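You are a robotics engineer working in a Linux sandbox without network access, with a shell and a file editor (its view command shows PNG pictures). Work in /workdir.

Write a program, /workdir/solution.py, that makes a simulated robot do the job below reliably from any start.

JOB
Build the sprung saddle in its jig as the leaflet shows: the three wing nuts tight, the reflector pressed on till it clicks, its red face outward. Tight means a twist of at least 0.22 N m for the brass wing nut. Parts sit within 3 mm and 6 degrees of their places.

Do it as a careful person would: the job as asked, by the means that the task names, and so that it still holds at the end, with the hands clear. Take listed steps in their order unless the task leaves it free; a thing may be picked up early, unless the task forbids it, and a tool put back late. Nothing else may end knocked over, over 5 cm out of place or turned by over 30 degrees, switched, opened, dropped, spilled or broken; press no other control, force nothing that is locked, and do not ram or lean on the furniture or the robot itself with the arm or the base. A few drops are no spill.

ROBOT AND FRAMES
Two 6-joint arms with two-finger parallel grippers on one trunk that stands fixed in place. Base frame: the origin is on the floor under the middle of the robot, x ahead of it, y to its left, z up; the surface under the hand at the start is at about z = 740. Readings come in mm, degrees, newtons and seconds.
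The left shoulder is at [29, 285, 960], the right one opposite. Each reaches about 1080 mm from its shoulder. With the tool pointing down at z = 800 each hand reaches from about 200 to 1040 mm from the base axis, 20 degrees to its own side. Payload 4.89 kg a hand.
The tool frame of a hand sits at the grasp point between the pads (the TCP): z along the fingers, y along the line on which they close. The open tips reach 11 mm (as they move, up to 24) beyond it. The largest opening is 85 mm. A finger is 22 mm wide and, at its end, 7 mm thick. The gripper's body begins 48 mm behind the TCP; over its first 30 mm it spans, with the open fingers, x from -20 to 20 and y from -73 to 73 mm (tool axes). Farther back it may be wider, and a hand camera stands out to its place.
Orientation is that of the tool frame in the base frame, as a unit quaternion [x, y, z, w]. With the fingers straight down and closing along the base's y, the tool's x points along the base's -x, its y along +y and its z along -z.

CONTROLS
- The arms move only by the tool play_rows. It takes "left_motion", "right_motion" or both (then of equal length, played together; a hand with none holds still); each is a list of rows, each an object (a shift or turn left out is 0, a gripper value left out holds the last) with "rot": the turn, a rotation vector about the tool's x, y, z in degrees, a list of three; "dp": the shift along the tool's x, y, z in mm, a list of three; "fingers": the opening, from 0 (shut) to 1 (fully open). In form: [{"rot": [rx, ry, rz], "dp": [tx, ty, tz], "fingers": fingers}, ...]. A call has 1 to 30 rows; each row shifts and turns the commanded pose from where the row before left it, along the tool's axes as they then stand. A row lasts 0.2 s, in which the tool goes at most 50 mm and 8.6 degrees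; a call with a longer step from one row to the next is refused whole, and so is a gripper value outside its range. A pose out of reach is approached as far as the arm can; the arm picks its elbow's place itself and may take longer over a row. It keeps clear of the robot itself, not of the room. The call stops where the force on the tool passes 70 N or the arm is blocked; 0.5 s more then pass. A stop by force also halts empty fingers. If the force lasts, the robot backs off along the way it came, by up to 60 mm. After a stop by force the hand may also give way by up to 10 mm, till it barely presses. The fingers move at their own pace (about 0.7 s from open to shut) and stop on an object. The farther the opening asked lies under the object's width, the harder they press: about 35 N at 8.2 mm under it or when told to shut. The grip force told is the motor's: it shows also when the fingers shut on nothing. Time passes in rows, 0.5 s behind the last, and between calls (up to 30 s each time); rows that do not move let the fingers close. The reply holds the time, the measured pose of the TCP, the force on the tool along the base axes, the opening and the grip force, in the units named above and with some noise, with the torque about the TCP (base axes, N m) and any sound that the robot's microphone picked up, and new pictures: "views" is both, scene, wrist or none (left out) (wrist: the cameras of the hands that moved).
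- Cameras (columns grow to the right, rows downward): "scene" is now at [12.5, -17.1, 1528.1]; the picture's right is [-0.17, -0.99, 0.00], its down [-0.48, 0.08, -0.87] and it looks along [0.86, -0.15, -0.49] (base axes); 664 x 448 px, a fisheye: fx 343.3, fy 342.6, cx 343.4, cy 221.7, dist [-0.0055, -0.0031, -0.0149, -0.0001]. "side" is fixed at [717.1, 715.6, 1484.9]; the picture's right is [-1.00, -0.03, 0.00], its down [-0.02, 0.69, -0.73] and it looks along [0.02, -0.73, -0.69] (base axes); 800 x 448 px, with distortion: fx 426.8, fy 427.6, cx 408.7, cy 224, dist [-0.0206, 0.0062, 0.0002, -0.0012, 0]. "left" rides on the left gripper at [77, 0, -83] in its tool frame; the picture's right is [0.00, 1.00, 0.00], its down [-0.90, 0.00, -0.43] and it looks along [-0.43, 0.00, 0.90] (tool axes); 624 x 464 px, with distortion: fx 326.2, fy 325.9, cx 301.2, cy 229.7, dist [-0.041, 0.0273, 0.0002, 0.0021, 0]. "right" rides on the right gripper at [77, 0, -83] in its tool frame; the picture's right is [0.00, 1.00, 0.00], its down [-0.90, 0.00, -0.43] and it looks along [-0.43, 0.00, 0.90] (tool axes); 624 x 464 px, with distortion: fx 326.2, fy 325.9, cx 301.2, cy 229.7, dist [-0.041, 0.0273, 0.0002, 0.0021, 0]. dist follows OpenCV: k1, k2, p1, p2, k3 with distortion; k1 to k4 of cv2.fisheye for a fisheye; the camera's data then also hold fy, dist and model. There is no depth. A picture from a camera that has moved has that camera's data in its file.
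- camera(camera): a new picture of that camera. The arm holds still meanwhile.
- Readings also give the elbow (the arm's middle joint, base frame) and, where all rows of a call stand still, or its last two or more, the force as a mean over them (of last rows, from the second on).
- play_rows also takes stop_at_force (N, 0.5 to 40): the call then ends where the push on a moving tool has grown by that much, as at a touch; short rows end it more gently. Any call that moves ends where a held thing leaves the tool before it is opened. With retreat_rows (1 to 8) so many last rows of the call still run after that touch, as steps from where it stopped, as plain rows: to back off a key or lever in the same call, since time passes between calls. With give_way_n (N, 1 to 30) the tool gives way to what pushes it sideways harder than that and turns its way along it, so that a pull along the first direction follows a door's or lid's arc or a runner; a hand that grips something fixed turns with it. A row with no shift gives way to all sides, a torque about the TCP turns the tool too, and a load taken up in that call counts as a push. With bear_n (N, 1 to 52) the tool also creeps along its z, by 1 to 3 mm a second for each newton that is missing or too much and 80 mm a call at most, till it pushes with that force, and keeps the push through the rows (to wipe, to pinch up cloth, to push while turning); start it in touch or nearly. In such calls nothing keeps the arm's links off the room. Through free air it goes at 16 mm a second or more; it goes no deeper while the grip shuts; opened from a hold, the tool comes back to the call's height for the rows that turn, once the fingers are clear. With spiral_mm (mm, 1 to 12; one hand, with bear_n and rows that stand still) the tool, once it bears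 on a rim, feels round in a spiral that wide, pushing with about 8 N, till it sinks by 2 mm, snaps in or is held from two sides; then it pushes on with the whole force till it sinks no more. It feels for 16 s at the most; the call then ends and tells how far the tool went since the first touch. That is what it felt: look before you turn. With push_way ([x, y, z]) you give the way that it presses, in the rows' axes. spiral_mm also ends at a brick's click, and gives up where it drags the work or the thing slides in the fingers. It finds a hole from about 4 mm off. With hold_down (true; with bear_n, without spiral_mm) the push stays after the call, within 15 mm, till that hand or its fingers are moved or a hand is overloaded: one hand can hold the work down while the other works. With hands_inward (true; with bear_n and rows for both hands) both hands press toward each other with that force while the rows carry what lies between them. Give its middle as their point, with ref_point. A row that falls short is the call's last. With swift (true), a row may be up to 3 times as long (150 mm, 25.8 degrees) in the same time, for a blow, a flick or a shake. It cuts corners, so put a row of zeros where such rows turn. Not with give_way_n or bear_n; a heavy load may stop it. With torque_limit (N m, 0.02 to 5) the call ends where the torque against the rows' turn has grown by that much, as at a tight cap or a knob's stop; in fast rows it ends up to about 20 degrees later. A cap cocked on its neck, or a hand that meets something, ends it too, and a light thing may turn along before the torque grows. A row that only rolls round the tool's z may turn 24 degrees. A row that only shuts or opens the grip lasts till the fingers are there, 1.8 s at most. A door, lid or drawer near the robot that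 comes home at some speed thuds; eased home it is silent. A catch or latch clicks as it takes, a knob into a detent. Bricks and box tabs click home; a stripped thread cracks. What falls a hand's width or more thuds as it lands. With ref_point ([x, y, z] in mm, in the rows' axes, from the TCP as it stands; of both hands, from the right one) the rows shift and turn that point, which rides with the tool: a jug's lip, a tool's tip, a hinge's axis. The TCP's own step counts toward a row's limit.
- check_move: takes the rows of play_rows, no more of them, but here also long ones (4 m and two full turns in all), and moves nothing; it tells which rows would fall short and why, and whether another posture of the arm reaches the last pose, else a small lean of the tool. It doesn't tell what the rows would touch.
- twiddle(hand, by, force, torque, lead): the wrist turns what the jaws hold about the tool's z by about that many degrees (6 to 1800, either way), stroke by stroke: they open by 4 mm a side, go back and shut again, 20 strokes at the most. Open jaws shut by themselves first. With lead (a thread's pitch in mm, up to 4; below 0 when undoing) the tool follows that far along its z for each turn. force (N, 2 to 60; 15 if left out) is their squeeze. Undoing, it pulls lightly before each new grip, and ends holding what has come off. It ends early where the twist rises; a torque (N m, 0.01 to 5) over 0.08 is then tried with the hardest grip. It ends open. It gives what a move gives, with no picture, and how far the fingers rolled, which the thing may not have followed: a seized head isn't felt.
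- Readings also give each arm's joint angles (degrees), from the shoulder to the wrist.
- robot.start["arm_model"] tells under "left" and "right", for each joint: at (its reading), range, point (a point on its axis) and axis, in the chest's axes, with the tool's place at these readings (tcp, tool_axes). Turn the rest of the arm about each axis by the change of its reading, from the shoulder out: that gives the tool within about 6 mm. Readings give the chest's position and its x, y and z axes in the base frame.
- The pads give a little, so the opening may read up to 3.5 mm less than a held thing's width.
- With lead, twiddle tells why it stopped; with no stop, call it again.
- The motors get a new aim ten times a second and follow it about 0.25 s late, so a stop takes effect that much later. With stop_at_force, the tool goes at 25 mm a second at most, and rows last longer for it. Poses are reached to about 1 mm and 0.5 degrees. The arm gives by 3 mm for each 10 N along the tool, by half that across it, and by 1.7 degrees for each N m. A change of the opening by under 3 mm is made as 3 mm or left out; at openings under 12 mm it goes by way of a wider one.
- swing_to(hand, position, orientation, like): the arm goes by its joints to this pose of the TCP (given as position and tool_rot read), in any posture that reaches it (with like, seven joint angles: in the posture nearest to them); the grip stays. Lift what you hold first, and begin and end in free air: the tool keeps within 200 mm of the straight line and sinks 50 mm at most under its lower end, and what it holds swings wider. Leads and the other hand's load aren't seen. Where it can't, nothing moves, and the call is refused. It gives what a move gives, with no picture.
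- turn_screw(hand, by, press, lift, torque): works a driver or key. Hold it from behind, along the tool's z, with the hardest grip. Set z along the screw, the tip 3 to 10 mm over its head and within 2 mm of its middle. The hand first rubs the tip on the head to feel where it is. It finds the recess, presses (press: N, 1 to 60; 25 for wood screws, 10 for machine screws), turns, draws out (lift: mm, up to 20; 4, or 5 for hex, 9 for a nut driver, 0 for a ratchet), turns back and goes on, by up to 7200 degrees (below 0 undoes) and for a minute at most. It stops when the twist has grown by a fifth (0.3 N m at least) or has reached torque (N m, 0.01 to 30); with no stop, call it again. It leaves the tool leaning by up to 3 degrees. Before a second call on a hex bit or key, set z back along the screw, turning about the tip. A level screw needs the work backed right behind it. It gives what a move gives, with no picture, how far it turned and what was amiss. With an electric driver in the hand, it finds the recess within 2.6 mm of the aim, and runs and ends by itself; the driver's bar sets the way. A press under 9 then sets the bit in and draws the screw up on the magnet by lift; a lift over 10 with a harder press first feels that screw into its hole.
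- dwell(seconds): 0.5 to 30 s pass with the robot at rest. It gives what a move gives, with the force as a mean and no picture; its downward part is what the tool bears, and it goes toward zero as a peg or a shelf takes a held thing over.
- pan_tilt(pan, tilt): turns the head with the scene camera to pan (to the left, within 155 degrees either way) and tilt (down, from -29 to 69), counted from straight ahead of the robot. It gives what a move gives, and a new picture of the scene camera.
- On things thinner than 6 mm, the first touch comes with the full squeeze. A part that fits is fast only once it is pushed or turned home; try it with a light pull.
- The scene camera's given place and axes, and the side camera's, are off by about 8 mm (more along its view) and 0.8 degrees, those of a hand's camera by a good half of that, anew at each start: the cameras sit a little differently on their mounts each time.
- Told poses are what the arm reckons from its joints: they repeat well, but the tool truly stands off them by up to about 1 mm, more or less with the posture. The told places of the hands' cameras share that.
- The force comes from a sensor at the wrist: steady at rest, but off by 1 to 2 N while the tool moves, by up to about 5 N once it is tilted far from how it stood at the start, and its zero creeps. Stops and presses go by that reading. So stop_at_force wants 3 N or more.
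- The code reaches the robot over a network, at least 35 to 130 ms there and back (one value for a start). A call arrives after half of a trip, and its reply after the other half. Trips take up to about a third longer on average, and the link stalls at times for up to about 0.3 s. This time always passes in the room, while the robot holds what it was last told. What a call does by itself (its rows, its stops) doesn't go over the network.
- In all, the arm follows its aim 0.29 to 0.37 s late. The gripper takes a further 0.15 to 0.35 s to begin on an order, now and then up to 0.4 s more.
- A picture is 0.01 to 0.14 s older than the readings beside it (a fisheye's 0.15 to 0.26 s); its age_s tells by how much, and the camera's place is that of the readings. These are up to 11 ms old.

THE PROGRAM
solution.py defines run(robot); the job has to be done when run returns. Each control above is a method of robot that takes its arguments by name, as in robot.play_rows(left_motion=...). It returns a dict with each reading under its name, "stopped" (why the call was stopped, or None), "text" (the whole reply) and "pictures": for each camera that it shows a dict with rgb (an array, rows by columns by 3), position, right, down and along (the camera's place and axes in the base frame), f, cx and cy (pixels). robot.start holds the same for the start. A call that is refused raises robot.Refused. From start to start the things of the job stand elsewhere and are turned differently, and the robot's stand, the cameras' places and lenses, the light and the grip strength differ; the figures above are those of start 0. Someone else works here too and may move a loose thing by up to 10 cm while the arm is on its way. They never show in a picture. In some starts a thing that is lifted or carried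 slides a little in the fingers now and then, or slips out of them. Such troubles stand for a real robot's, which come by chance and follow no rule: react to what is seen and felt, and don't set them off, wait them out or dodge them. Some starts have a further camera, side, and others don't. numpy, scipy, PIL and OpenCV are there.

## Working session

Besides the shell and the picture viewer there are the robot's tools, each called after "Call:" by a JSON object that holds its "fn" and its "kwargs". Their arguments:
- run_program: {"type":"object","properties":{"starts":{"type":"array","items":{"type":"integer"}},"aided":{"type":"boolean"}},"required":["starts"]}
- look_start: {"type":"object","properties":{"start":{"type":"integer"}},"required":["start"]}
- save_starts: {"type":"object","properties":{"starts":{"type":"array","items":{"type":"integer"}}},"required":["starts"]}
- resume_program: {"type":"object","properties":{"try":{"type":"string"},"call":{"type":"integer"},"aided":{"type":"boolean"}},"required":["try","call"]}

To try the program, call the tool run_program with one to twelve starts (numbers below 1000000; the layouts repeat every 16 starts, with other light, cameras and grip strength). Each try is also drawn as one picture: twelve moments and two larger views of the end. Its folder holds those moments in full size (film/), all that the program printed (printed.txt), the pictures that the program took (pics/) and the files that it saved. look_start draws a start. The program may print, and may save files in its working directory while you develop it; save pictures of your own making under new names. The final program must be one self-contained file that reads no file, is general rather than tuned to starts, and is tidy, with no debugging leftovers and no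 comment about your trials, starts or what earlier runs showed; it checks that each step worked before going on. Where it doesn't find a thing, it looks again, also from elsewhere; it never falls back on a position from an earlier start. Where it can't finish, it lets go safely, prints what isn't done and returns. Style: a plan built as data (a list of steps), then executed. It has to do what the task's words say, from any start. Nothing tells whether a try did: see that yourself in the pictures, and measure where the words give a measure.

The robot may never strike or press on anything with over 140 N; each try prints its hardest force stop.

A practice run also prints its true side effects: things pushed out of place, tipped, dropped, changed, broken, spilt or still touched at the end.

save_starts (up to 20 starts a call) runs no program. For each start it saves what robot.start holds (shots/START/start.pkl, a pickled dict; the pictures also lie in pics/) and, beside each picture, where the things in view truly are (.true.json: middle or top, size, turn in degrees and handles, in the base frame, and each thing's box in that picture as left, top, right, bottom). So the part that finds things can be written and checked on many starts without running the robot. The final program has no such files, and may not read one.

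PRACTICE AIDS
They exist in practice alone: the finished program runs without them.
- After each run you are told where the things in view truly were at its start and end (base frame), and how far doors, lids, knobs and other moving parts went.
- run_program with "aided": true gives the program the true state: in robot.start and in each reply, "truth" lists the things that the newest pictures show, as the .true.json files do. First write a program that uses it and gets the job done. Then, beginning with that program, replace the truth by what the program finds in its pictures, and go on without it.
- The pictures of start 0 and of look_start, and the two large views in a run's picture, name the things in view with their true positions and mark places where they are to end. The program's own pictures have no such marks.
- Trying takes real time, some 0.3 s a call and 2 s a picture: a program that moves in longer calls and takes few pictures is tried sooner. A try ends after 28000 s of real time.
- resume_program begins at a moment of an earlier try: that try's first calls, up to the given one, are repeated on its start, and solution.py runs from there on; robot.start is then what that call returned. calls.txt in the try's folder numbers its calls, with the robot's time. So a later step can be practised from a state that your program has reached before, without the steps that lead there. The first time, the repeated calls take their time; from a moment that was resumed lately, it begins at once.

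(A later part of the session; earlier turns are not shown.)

View /workdir/tmp/side_0.png

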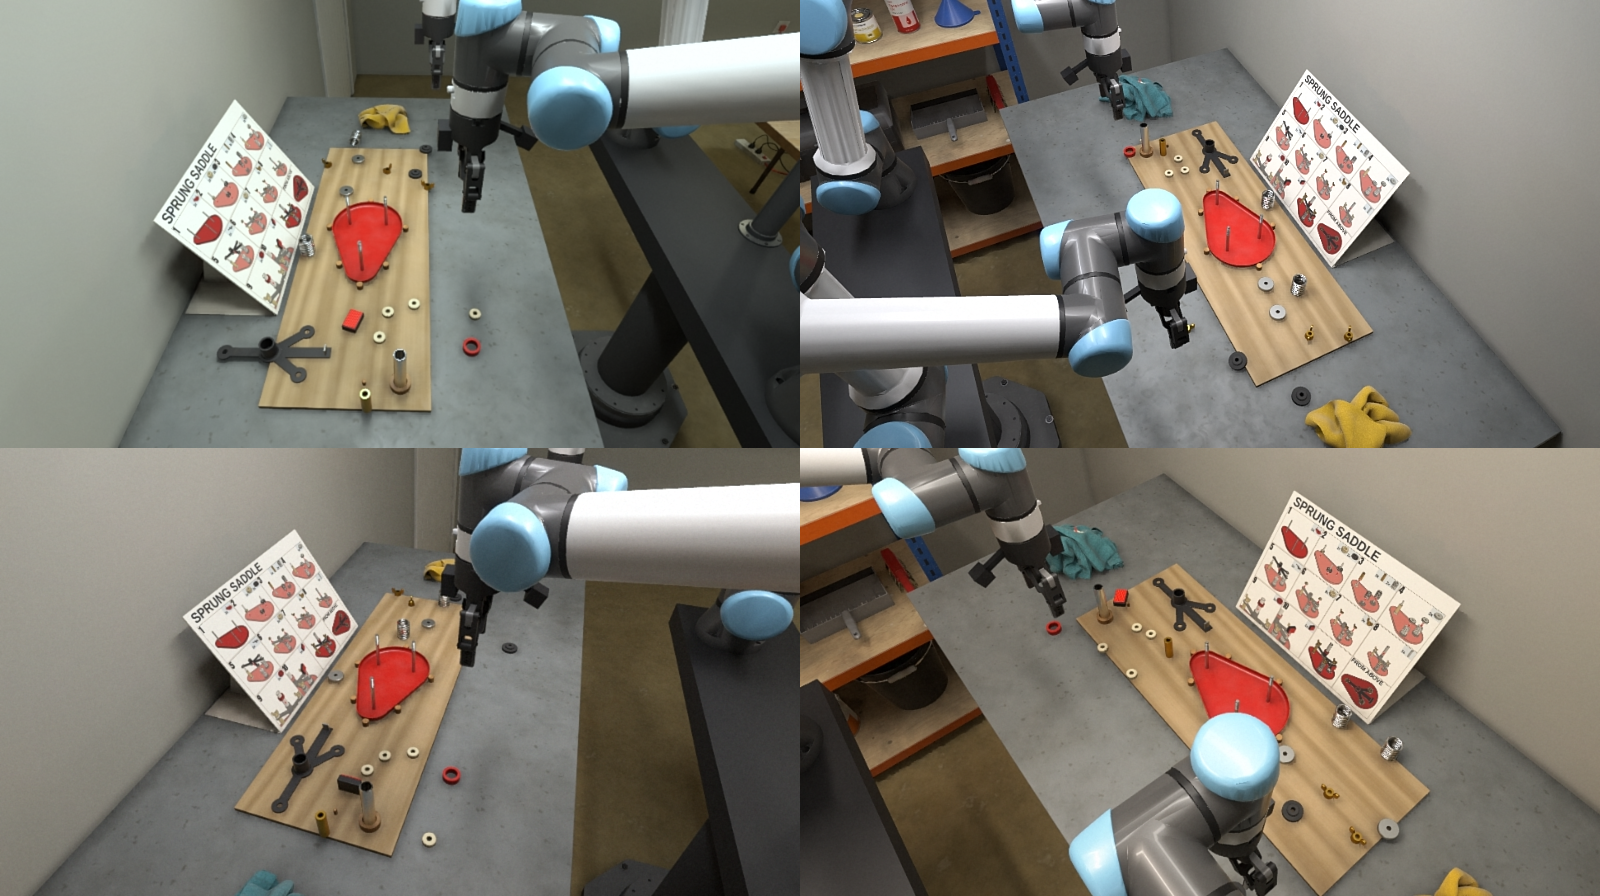

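View /workdir/tmp/side_4.png

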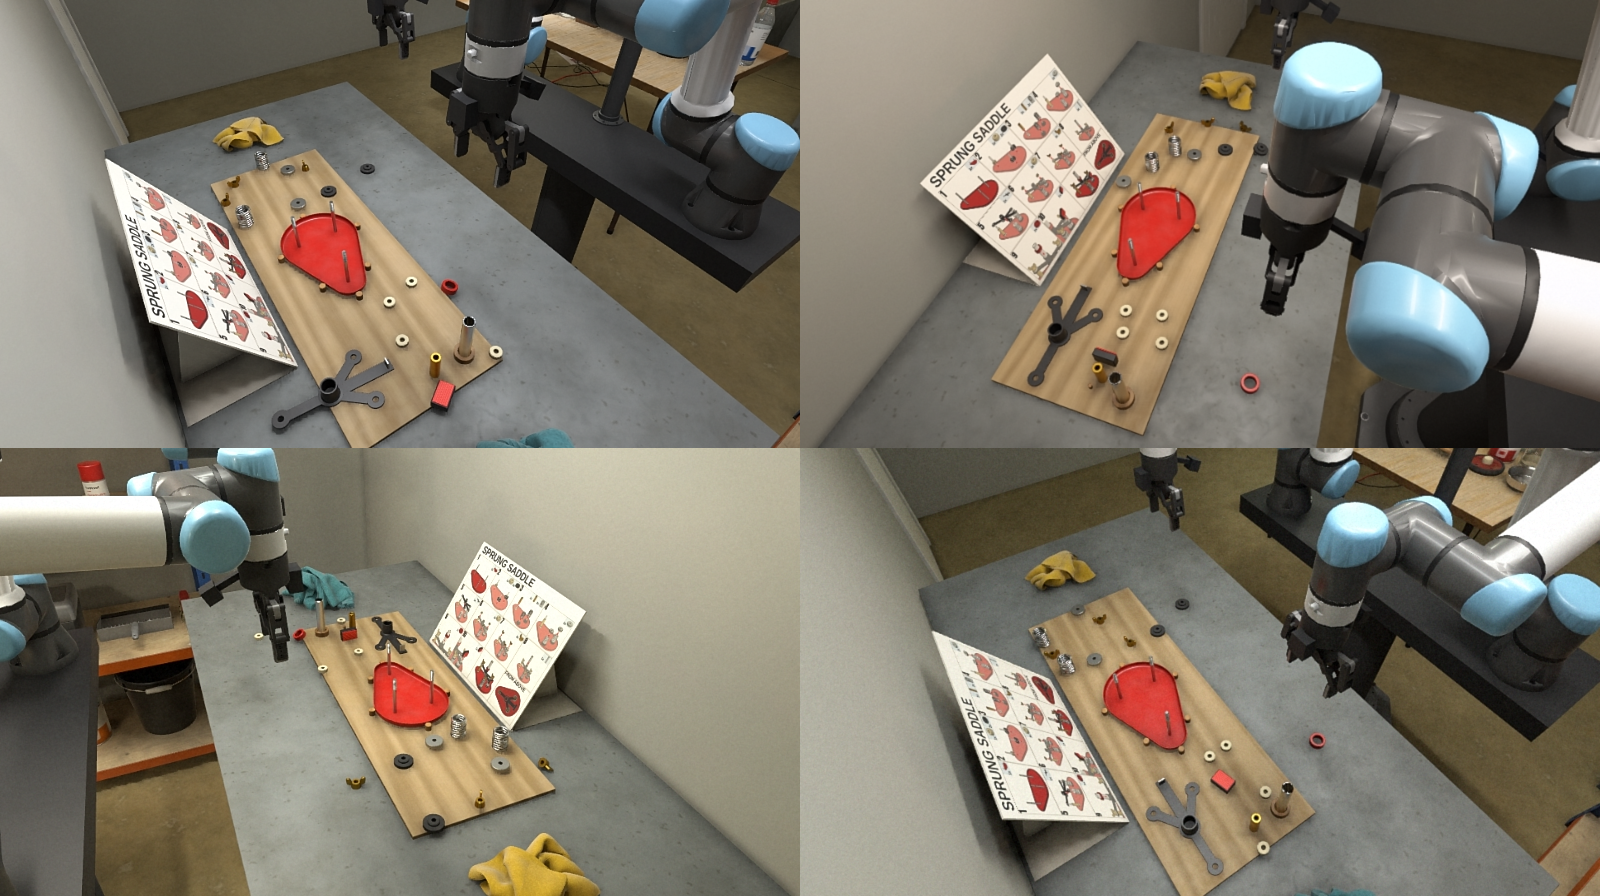

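View /workdir/tmp/side_8.png

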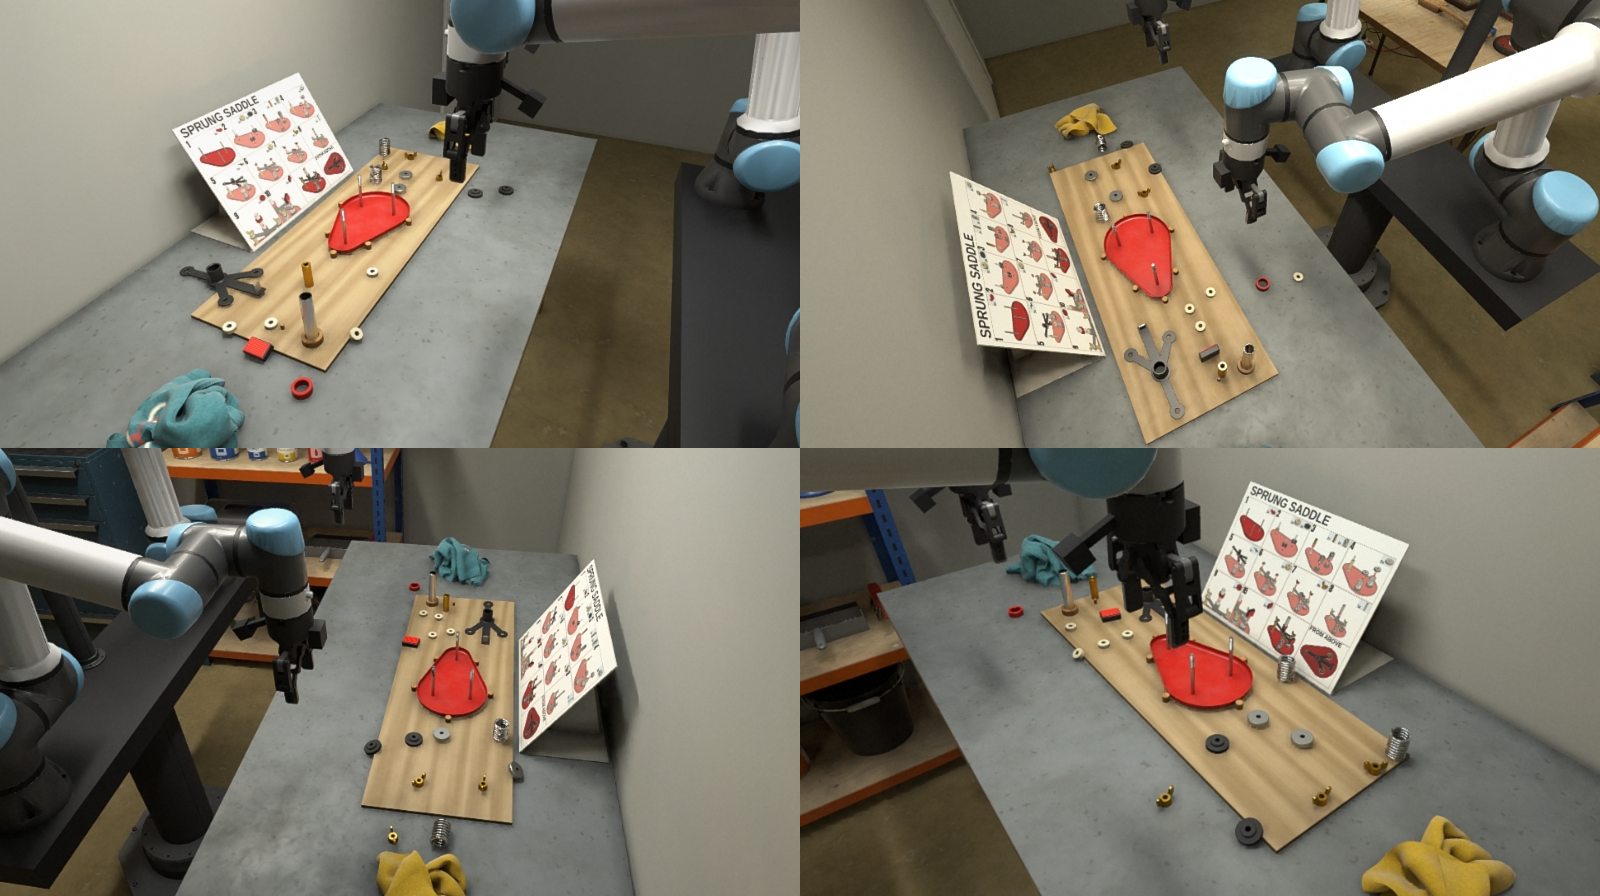

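View /workdir/tmp/side_12.png

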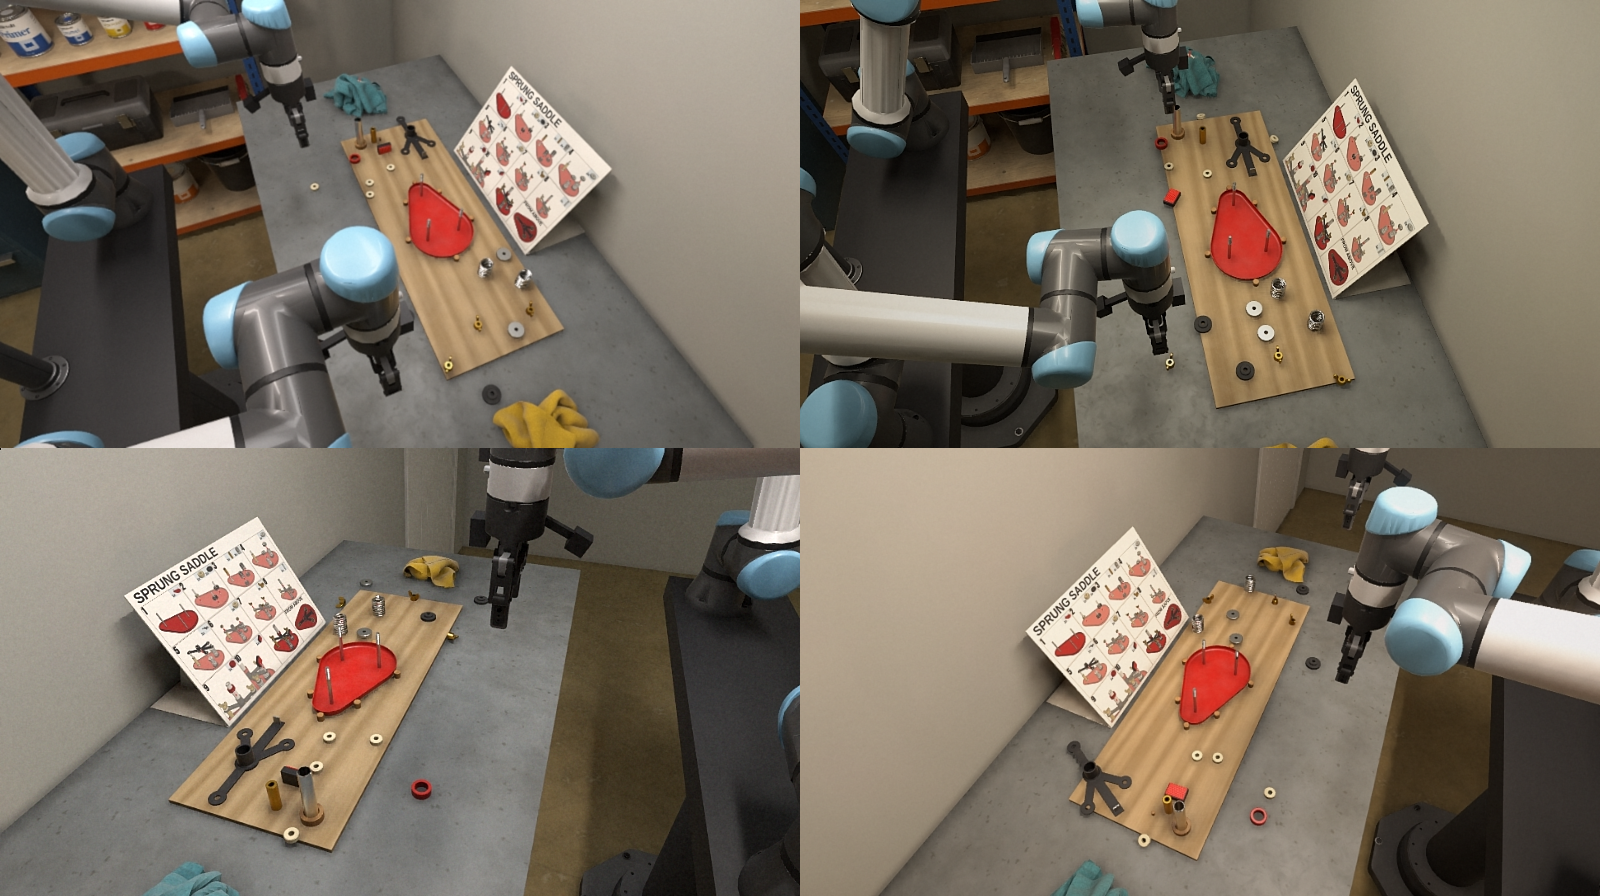

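```bash
cd /workdir; python3 - <<'E'
import json,pickle
from collections import defaultdict
D=defaultdict(list)
for s in range(16):
    t=json.load(open(f'shots/{s}/pics/000_side.true.json'))['things']
    d=pickle.load(open(f'shots/{s}/start.pkl','rb'))
    print(s,len(t),d['left_position'],d['right_position'],d['chest position'],d['head pan, tilt'], d['left_tool_rot'])
    for x in t: D[x['name']].append((s,x))
for n,l in D.items():
    print(n,len(l),set(tuple(x['size']) for s,x in l), set(k for s,x in l for k in x))
    print('  '+' | '.join(f"{s}:{x['centre'][0]:.0f},{x['centre'][1]:.0f},{x['centre'][2]:.0f} y{x['yaw']:.0f}"+(f" T{x['tilt']}" if x['tilt'] else '') for s,x in l))
E
```

```text
0 16 [629.5, 152.2, 1037.6] [669.4, -307.3, 1024.7] [0.2, -0.0, 960.0] [-9.8, 29.0] [0.0, 1.0, 0.0, 0.0]
1 16 [623.2, 180.9, 1053.5] [521.7, -374.0, 1013.6] [-0.1, -0.0, 960.0] [-7.6, 42.7] [0.0, 1.0, 0.0, 0.0]
2 16 [615.0, 119.3, 1032.4] [532.2, -405.3, 1046.1] [0.1, -0.1, 960.1] [-6.3, 47.2] [-0.001, 1.0, 0.0, 0.0]
3 16 [588.1, 245.6, 1012.2] [554.0, -294.5, 999.1] [-0.1, -0.1, 960.0] [10.5, 51.7] [0.0, 1.0, -0.001, -0.001]
4 16 [659.8, 255.0, 1080.6] [506.6, -239.7, 1057.4] [0.0, -0.0, 959.8] [-2.7, 54.4] [0.0, 1.0, 0.0, 0.0]
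5 16 [572.3, 237.7, 1088.1] [690.4, -326.9, 1046.4] [-0.1, 0.1, 960.0] [6.2, 44.7] [-0.001, 1.0, 0.0, 0.0]
6 16 [579.2, 166.1, 1076.1] [519.3, -211.1, 1081.3] [0.0, 0.0, 960.0] [-9.4, 51.4] [0.0, 1.0, -0.001, 0.0]
7 16 [628.8, 256.5, 1005.6] [614.9, -259.7, 1028.4] [-0.1, -0.0, 959.9] [1.7, 45.9] [0.0, 1.0, 0.0, 0.0]
8 16 [524.1, 198.0, 1070.7] [624.8, -258.9, 1030.9] [-0.0, -0.2, 960.0] [2.5, 45.0] [0.0, 1.0, 0.0, 0.0]
9 16 [635.6, 123.0, 990.5] [621.5, -335.7, 1076.4] [-0.0, -0.1, 960.1] [-13.1, 58.3] [0.0, 1.0, 0.0, 0.0]
10 16 [529.5, 295.8, 1095.8] [583.6, -269.9, 1039.0] [0.0, 0.1, 960.0] [-4.1, 47.4] [0.0, 1.0, 0.0, 0.0]
11 16 [614.4, 125.8, 1003.4] [651.0, -351.2, 1080.9] [0.1, -0.1, 960.2] [-13.3, 44.7] [-0.003, 1.0, 0.001, 0.0]
12 16 [554.0, 288.2, 1004.5] [548.6, -279.8, 1011.7] [0.0, 0.1, 960.1] [16.2, 55.0] [0.0, 1.0, 0.0, 0.0]
13 16 [700.0, 202.3, 999.3] [589.3, -356.8, 1002.2] [0.1, 0.2, 959.9] [0.6, 52.3] [-0.001, 1.0, 0.0, 0.0]
14 16 [493.7, 265.5, 1074.4] [583.0, -190.3, 1066.0] [0.0, 0.1, 960.0] [2.8, 47.4] [0.0, 1.0, 0.0, 0.0]
15 16 [536.4, 162.5, 1050.4] [626.4, -233.0, 1097.2] [-0.0, 0.0, 960.1] [2.7, 43.2] [0.0, 1.0, 0.0, 0.0]
rubber spring seat 32 {(40.0, 40.0, 13.0)} {'centre', 'yaw', 'name', 'box', 'size', 'tilt', 'foot_top_z'}
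  0:684,-394,755 y118 | 0:715,-268,755 y57 | 1:670,-383,753 y-58 T19 | 1:754,-508,746 y58 | 2:578,-284,746 y91 | 2:773,-493,746 y-105 | 3:747,-263,755 y-106 | 3:571,-303,746 y68 | 4:599,-238,746 y-171 | 4:735,-197,755 y-111 | 5:714,-348,751 y-123 T15 | 5:801,-312,755 y-55 | 6:725,-390,755 y49 | 6:739,-217,755 y124 | 7:585,-255,746 y146 | 7:697,-196,755 y-35 | 8:573,-301,746 y-112 | 8:643,-252,746 y122 | 9:731,-413,752 y-13 T17 | 9:692,-270,755 y24 | 10:760,-111,755 y26 | 10:673,-145,753 y1 T21 | 11:790,-290,755 y-90 | 11:719,-453,752 y-69 T18 | 12:755,-362,746 y-5 | 12:652,-133,746 y61 | 13:756,-387,755 y100 | 13:690,-264,755 y52 | 14:642,-352,746 y-17 | 14:748,-205,755 y6 | 15:723,-370,746 y-10 | 15:611,-85,746 y160
coil spring 32 {(34.0, 34.0, 48.0)} {'centre', 'yaw', 'name', 'box', 'size', 'tilt', 'foot_top_z'}
  0:961,39,773 y-87 | 0:905,-445,756 y-6 T90 | 1:949,-19,773 y4 | 1:881,-284,773 y140 | 2:855,-243,773 y23 | 2:792,-430,773 y179 | 3:955,-188,773 y-90 | 3:977,-299,773 y-117 | 4:948,-198,773 y-44 | 4:836,-392,773 y-162 | 5:955,-190,773 y-90 | 5:922,-263,773 y-168 | 6:880,-182,773 y-30 | 6:941,-253,773 y-94 | 7:944,-206,773 y115 | 7:963,-325,773 y76 | 8:905,-190,773 y-90 | 8:962,-349,773 y-67 | 9:886,-166,773 y86 | 9:804,-445,757 y174 T90 | 10:950,-75,773 y-98 | 10:845,-348,756 y176 T90 | 11:1007,-226,773 y-73 | 11:1010,-484,773 y103 | 12:877,-100,773 y96 | 12:948,-162,773 y73 | 13:872,-222,773 y-26 | 13:931,-316,773 y145 | 14:932,-71,773 y171 | 14:876,-183,773 y-40 | 15:945,-70,773 y-97 | 15:874,-296,773 y-93
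spring cup 32 {(38.0, 38.0, 12.0)} {'centre', 'yaw', 'name', 'box', 'size', 'tilt', 'foot_top_z'}
  0:900,-181,755 y-42 | 0:884,-330,755 y50 | 1:820,-240,755 y-90 | 1:806,-319,755 y167 | 2:954,-31,755 y-29 | 2:806,-312,755 y-177 | 3:814,-172,755 y-54 | 3:856,-397,755 y86 | 4:820,-190,755 y-90 | 4:788,-336,755 y88 | 5:1003,-120,755 y-175 | 5:870,-265,755 y-90 | 6:820,-190,755 y-90 | 6:911,-306,755 y-1 | 7:878,-196,755 y33 | 7:841,-383,755 y-158 | 8:826,-172,755 y13 | 8:842,-245,755 y17 | 9:831,-218,755 y79 | 9:871,-326,755 y-42 | 10:820,-90,755 y-90 | 10:985,-170,753 y-68 T37 | 11:883,-287,755 y129 | 11:909,-369,755 y0 | 12:947,-75,755 y-161 | 12:871,-262,755 y-8 | 13:809,-253,755 y106 | 13:820,-315,755 y-90 | 14:871,-75,755 y-94 | 14:982,-348,746 y113 | 15:830,-74,755 y-121 | 15:875,-161,755 y177
cream rubber buffer 64 {(24.0, 23.0, 10.0)} {'centre', 'yaw', 'name', 'box', 'size', 'tilt', 'foot_top_z'}
  0:713,183,754 y-124 | 0:587,199,745 y24 | 0:766,204,754 y77 | 0:779,263,754 y-100 | 1:806,240,754 y-129 | 1:748,359,750 y68 T29 | 1:759,197,754 y179 | 1:804,190,754 y-63 | 2:710,136,754 y-55 | 2:629,303,745 y125 | 2:760,161,754 y-172 | 2:780,204,754 y-169 | 3:774,280,754 y92 | 3:681,280,754 y-30 | 3:691,179,754 y-177 | 3:788,243,754 y-90 | 4:723,166,754 y129 | 4:686,385,754 y-110 | 4:788,185,754 y-90 | 4:814,272,754 y34 | 5:780,185,754 y-90 | 5:759,239,754 y-15 | 5:852,198,754 y-40 | 5:838,243,754 y-90 | 6:685,175,754 y159 | 6:572,417,745 y-37 | 6:794,217,754 y77 | 6:804,397,754 y27 | 7:744,183,754 y-84 | 7:739,313,754 y-73 | 7:788,185,754 y-90 | 7:810,396,754 y63 | 8:726,155,754 y-94 | 8:673,312,750 y-90 T32 | 8:885,397,754 y-107 | 8:823,358,754 y-91 | 9:726,169,754 y-19 | 9:514,225,745 y69 | 9:788,185,754 y-90 | 9:784,234,754 y-160 | 10:756,286,754 y81 | 10:717,390,754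 y-113 | 10:804,309,754 y44 | 10:763,378,754 y18 | 11:780,85,754 y-90 | 11:754,187,754 y-12 | 11:838,85,754 y-90 | 11:723,91,751 y19 T34 | 12:708,290,754 y139 | 12:555,343,745 y-62 | 12:787,324,754 y-44 | 12:694,246,754 y-72 | 13:990,235,750 y-94 T27 | 13:692,194,754 y-150 | 13:786,149,754 y-168 | 13:811,359,750 y-115 T28 | 14:703,263,754 y-65 | 14:747,499,754 y125 | 14:788,285,754 y-90 | 14:776,361,754 y28 | 15:730,285,754 y-90 | 15:597,312,745 y153 | 15:774,299,754 y-112 | 15:791,509,750 y142 T28
brass nose spacer 16 {(18.0, 17.0, 54.0)} {'centre', 'yaw', 'name', 'box', 'size', 'tilt', 'foot_top_z'}
  0:791,398,776 y-102 | 1:777,281,776 y72 | 2:802,346,776 y-86 | 3:788,172,776 y-135 | 4:800,355,776 y-90 | 5:837,334,776 y163 | 6:819,340,776 y115 | 7:800,355,776 y-90 | 8:825,237,776 y-64 | 9:788,347,776 y52 | 10:780,423,776 y178 | 11:861,278,776 y99 | 12:780,457,776 y-78 | 13:797,265,776 y79 | 14:800,455,776 y-90 | 15:775,434,776 y-15
black saddle frame 16 {(216.0, 119.0, 34.0)} {'centre', 'yaw', 'name', 'box', 'size', 'tilt', 'foot_top_z'}
  0:977,299,766 y-179 | 1:902,229,766 y-90 | 2:902,229,766 y-90 | 3:902,279,766 y-90 | 4:962,291,766 y176 | 5:952,279,766 y-90 | 6:902,279,766 y-90 | 7:902,279,766 y-90 | 8:998,302,765 y-179 T4 | 9:902,279,766 y-90 | 10:902,379,766 y-90 | 11:952,179,766 y-90 | 12:900,432,766 y-89 | 13:902,229,766 y-90 | 14:902,379,766 y-90 | 15:959,434,766 y153
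seat post 16 {(22.0, 22.0, 105.0)} {'centre', 'yaw', 'name', 'box', 'size', 'tilt', 'foot_top_z'}
  0:735,355,801 y-90 | 1:735,305,801 y-90 | 2:735,305,801 y-90 | 3:735,355,801 y-90 | 4:735,355,801 y-90 | 5:785,355,801 y-90 | 6:735,355,801 y-90 | 7:735,355,801 y-90 | 8:735,355,801 y-90 | 9:735,355,801 y-90 | 10:735,455,801 y-90 | 11:785,255,801 y-90 | 12:735,455,801 y-90 | 13:735,305,801 y-90 | 14:735,455,801 y-90 | 15:735,455,801 y-90
red post collar 16 {(34.0, 32.0, 14.0)} {'centre', 'yaw', 'name', 'box', 'size', 'tilt', 'foot_top_z'}
  0:601,276,747 y140 | 1:691,324,756 y-97 | 2:625,162,747 y-32 | 3:626,408,747 y-134 | 4:664,218,751 y-87 T17 | 5:580,258,747 y131 | 6:675,367,754 y-80 T28 | 7:568,283,747 y50 | 8:694,445,747 y59 | 9:601,203,747 y-92 | 10:668,547,747 y-109 | 11:686,337,747 y-159 | 12:698,400,756 y-14 | 13:685,277,756 y-33 | 14:589,344,747 y-15 | 15:601,370,747 y52
brass wing nut 32 {(38.0, 19.0, 22.0)} {'centre', 'yaw', 'name', 'box', 'size', 'tilt', 'foot_top_z'}
  0:681,-209,760 y-21 | 0:795,-278,760 y-126 | 1:604,-262,751 y162 | 1:842,-398,760 y44 | 2:718,-389,760 y33 | 2:884,-404,760 y106 | 3:667,-194,751 y73 | 3:801,-371,760 y87 | 4:744,-322,760 y82 | 4:967,-298,760 y51 | 5:778,-421,749 y166 T90 | 5:968,-339,760 y75 | 6:632,-233,751 y164 | 6:825,-379,760 y56 | 7:777,-197,760 y-63 | 7:959,-270,760 y161 | 8:753,-272,760 y92 | 8:920,-268,760 y127 | 9:756,-191,760 y-4 | 9:970,-412,754 y-116 T31 | 10:756,-364,751 y-69 | 10:788,-231,760 y52 | 11:659,-330,751 y-163 | 11:841,-477,760 y1 | 12:694,-276,760 y-131 | 12:797,-218,760 y-107 | 13:603,-335,751 y-116 | 13:948,-449,760 y148 | 14:664,-138,749 y87 T90 | 14:816,-291,760 y-23 | 15:708,-207,760 y124 | 15:968,-192,760 y-128
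```

```bash
cd /workdir; cat > solution.py <<'E'
import numpy as np, pickle
from scipy.spatial.transform import Rotation as Rot
DOWN=Rot.from_quat([0,1,0,0])
class Arm:
    def __init__(s,robot,name):
        s.r=robot; s.n=name; s.upd(robot.start)
    def upd(s,d):
        s.p=np.array(d[s.n+'_position'],float); s.R=Rot.from_quat(d[s.n+'_tool_rot'])
    def go(s,p,R,fingers=None,**kw):
        p=np.array(p,float)
        rv=(s.R.inv()*R).as_rotvec()
        n=int(max(1,np.ceil(np.linalg.norm(p-s.p)/40),np.ceil(np.degrees(np.linalg.norm(rv))/8)))
        rows=[]
        for i in range(n):
            Ri=s.R*Rot.from_rotvec(rv*i/n)
            row={'dp':Ri.inv().apply((p-s.p)/n).tolist(),'rot':np.degrees(rv/n).tolist()}
            if fingers is not None: row['fingers']=fingers
            rows.append(row)
        rows+= [{}]*2 if False else []
        d=s.r.play_rows(**{s.n+'_motion':rows},**kw)
        s.upd(d); print(s.n,p,'->',s.p,d['stopped'])
        return d
def run(robot):
    L=Arm(robot,'left')
    print([k for k in dir(robot) if not k.startswith('_')])
    T=Rot.from_euler('y',-25,degrees=True)*DOWN
    for p in [(900,40,1000),(960,150,960),(960,40,960),(960,-70,960),(940,-70,880),(940,40,880),(940,150,880)]:
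        d=L.go(p,T)
        d=robot.camera(camera='left')
    print(d['text'])
    d=L.go((800,150,1000),DOWN)
    for p in [(800,0,950),(900,300,900),(780,300,930)]:
        L.go(p,DOWN); d=robot.camera(camera='left')
E
```

```text
(no output)
```

Call:
{"fn": "run_program", "kwargs": {"starts": [0], "aided": true}}

```text
start 0: the program ran to its end; ended at 18 s after 21 calls; force stops 0; side effects: none; picture: runs/002_start0/film.png
truly, at the start (base frame, mm): rubber spring seat middle [684.0, -394.0, 755.0], turned 118.0 degrees; coil spring middle [961.0, 39.0, 773.0], turned -87.0 degrees; spring cup middle [900.0, -181.0, 755.0], turned -42.0 degrees; rubber spring seat middle [715.0, -268.0, 755.0], turned 57.0 degrees; coil spring middle [905.0, -445.0, 756.0], turned -6.0 degrees; spring cup middle [884.0, -330.0, 755.0], turned 50.0 degrees; cream rubber buffer middle [713.0, 183.0, 754.0], turned -124.0 degrees; cream rubber buffer middle [587.0, 199.0, 745.0], turned 24.0 degrees; cream rubber buffer middle [766.0, 204.0, 754.0], turned 77.0 degrees; cream rubber buffer middle [779.0, 263.0, 754.0], turned -100.0 degrees; brass nose spacer middle [791.0, 398.0, 776.0], turned -102.0 degrees; black saddle frame middle [977.0, 299.0, 766.0], turned -179.0 degrees; seat post middle [735.0, 355.0, 801.0], turned -90.0 degrees; red post collar middle [601.0, 276.0, 747.0], turned 140.0 degrees; brass wing nut middle [681.0, -209.0, 760.0], turned -21.0 degrees; brass wing nut middle [795.0, -278.0, 760.0], turned -126.0 degrees
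truly, at the end (base frame, mm): rubber spring seat middle [684.0, -394.0, 755.0], turned 118.0 degrees; coil spring middle [961.0, 39.0, 773.0], turned -87.0 degrees; spring cup middle [900.0, -181.0, 755.0], turned -42.0 degrees; rubber spring seat middle [715.0, -268.0, 755.0], turned 57.0 degrees; coil spring middle [905.0, -445.0, 756.0], turned -6.0 degrees; spring cup middle [884.0, -330.0, 755.0], turned 50.0 degrees; cream rubber buffer middle [713.0, 183.0, 754.0], turned -124.0 degrees; cream rubber buffer middle [587.0, 199.0, 745.0], turned 24.0 degrees; cream rubber buffer middle [766.0, 204.0, 754.0], turned 77.0 degrees; cream rubber buffer middle [779.0, 263.0, 754.0], turned -100.0 degrees; brass nose spacer middle [791.0, 398.0, 776.0], turned -102.0 degrees; black saddle frame middle [977.0, 299.0, 766.0], turned -179.0 degrees; seat post middle [735.0, 355.0, 801.0], turned -90.0 degrees; red post collar middle [601.0, 276.0, 747.0], turned 140.0 degrees; brass wing nut middle [681.0, -209.0, 760.0], turned -21.0 degrees; brass wing nut middle [795.0, -278.0, 760.0], turned -126.0 degrees
['Refused', 'start']
left [ 900.   40. 1000.] -> [900.1  40.5 999.9] None
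left [960. 150. 960.] -> [960.5 149.  960. ] None
left [960.  40. 960.] -> [960.7  40.  959.2] None
left [960. -70. 960.] -> [959.4   4.  959.8] None
left [940. -70. 880.] -> [944.2 -44.6 906.2] None
left [940.  40. 880.] -> [940.5  40.2 879.7] None
left [940. 150. 880.] -> [940.2 150.4 880.2] None
taken
left [ 800.  150. 1000.] -> [ 800.7  149.5 1001.6] None
left [800.   0. 950.] -> [800.    0.  949.1] None
left [900. 300. 900.] -> [901.2 298.9 898.5] None
left [780. 300. 930.] -> [780.  299.7 930.3] None
```

```bash
cd /workdir; ls -R runs/002_start0 | head -80; cat runs/002_start0/calls.txt | cut -c1-200
```

```text
runs/002_start0:
calls.txt
film
film.png
pics
printed.txt
solution.py

runs/002_start0/film:
00_0s.png
01_0s.png
02_5s.png
03_5s.png
04_5s.png
05_11s.png
06_11s.png
07_17s.png
08_17s.png
09_17s.png
10_18s.png
11_18s.png

runs/002_start0/pics:
000_left.json
000_left.png
000_right.json
000_right.png
000_scene.json
000_scene.png
000_side.json
000_side.png
002_left.json
002_left.png
004_left.json
004_left.png
007_left.json
007_left.png
009_left.json
009_left.png
011_left.json
011_left.png
013_left.json
013_left.png
016_left.json
016_left.png
019_left.json
019_left.png
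022_left.json
022_left.png
024_left.json
024_left.png
1 2.4 s play_rows
2 2.4 s camera
3 3.9 s play_rows
4 4.0 s camera
5 5.4 s play_rows
6 5.4 s camera
7 6.6 s play_rows
8 6.7 s camera
9 8.0 s play_rows
10 8.1 s camera
11 9.4 s play_rows
12 9.6 s camera
13 10.9 s play_rows
14 11.0 s camera
15 12.7 s play_rows
16 14.2 s play_rows
17 14.3 s camera
18 16.8 s play_rows
19 16.9 s camera
20 18.4 s play_rows
21 18.5 s camera
```

```bash
cd /workdir; python3 - <<'E'
from PIL import Image
fs=['002','004','007','009','011','013']
im=Image.new('RGB',(624*3,464*2))
for i,f in enumerate(fs):
    im.paste(Image.open(f'runs/002_start0/pics/{f}_left.png').rotate(180),((i%3)*624,(i//3)*464))
im.save('tmp/a.png')
E
```

```text
(no output)
```

View /workdir/tmp/a.png

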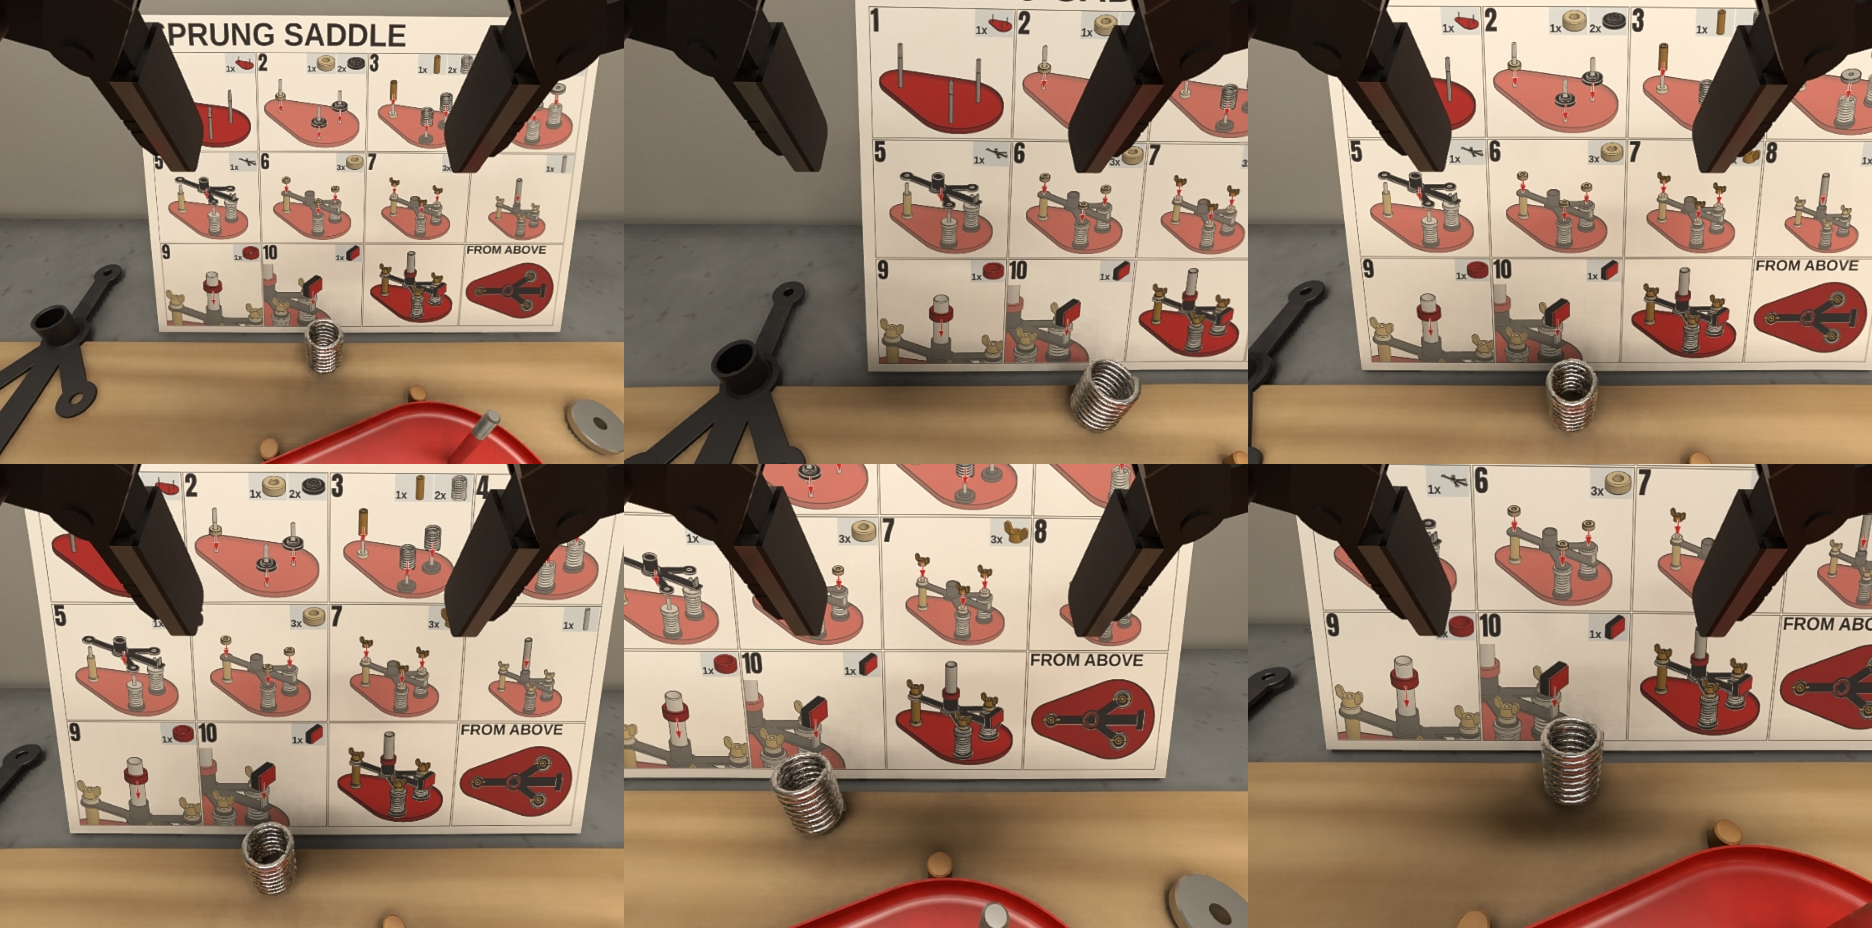

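```bash
cd /workdir; python3 - <<'E'
from PIL import Image
fs=['016','019','022','024']
im=Image.new('RGB',(624*2,464*2))
for i,f in enumerate(fs):
    im.paste(Image.open(f'runs/002_start0/pics/{f}_left.png').rotate(180),((i%2)*624,(i//2)*464))
im=im.resize((1872,1392),Image.LANCZOS)
im.save('tmp/a.png')
E
```

```text
(no output)
```

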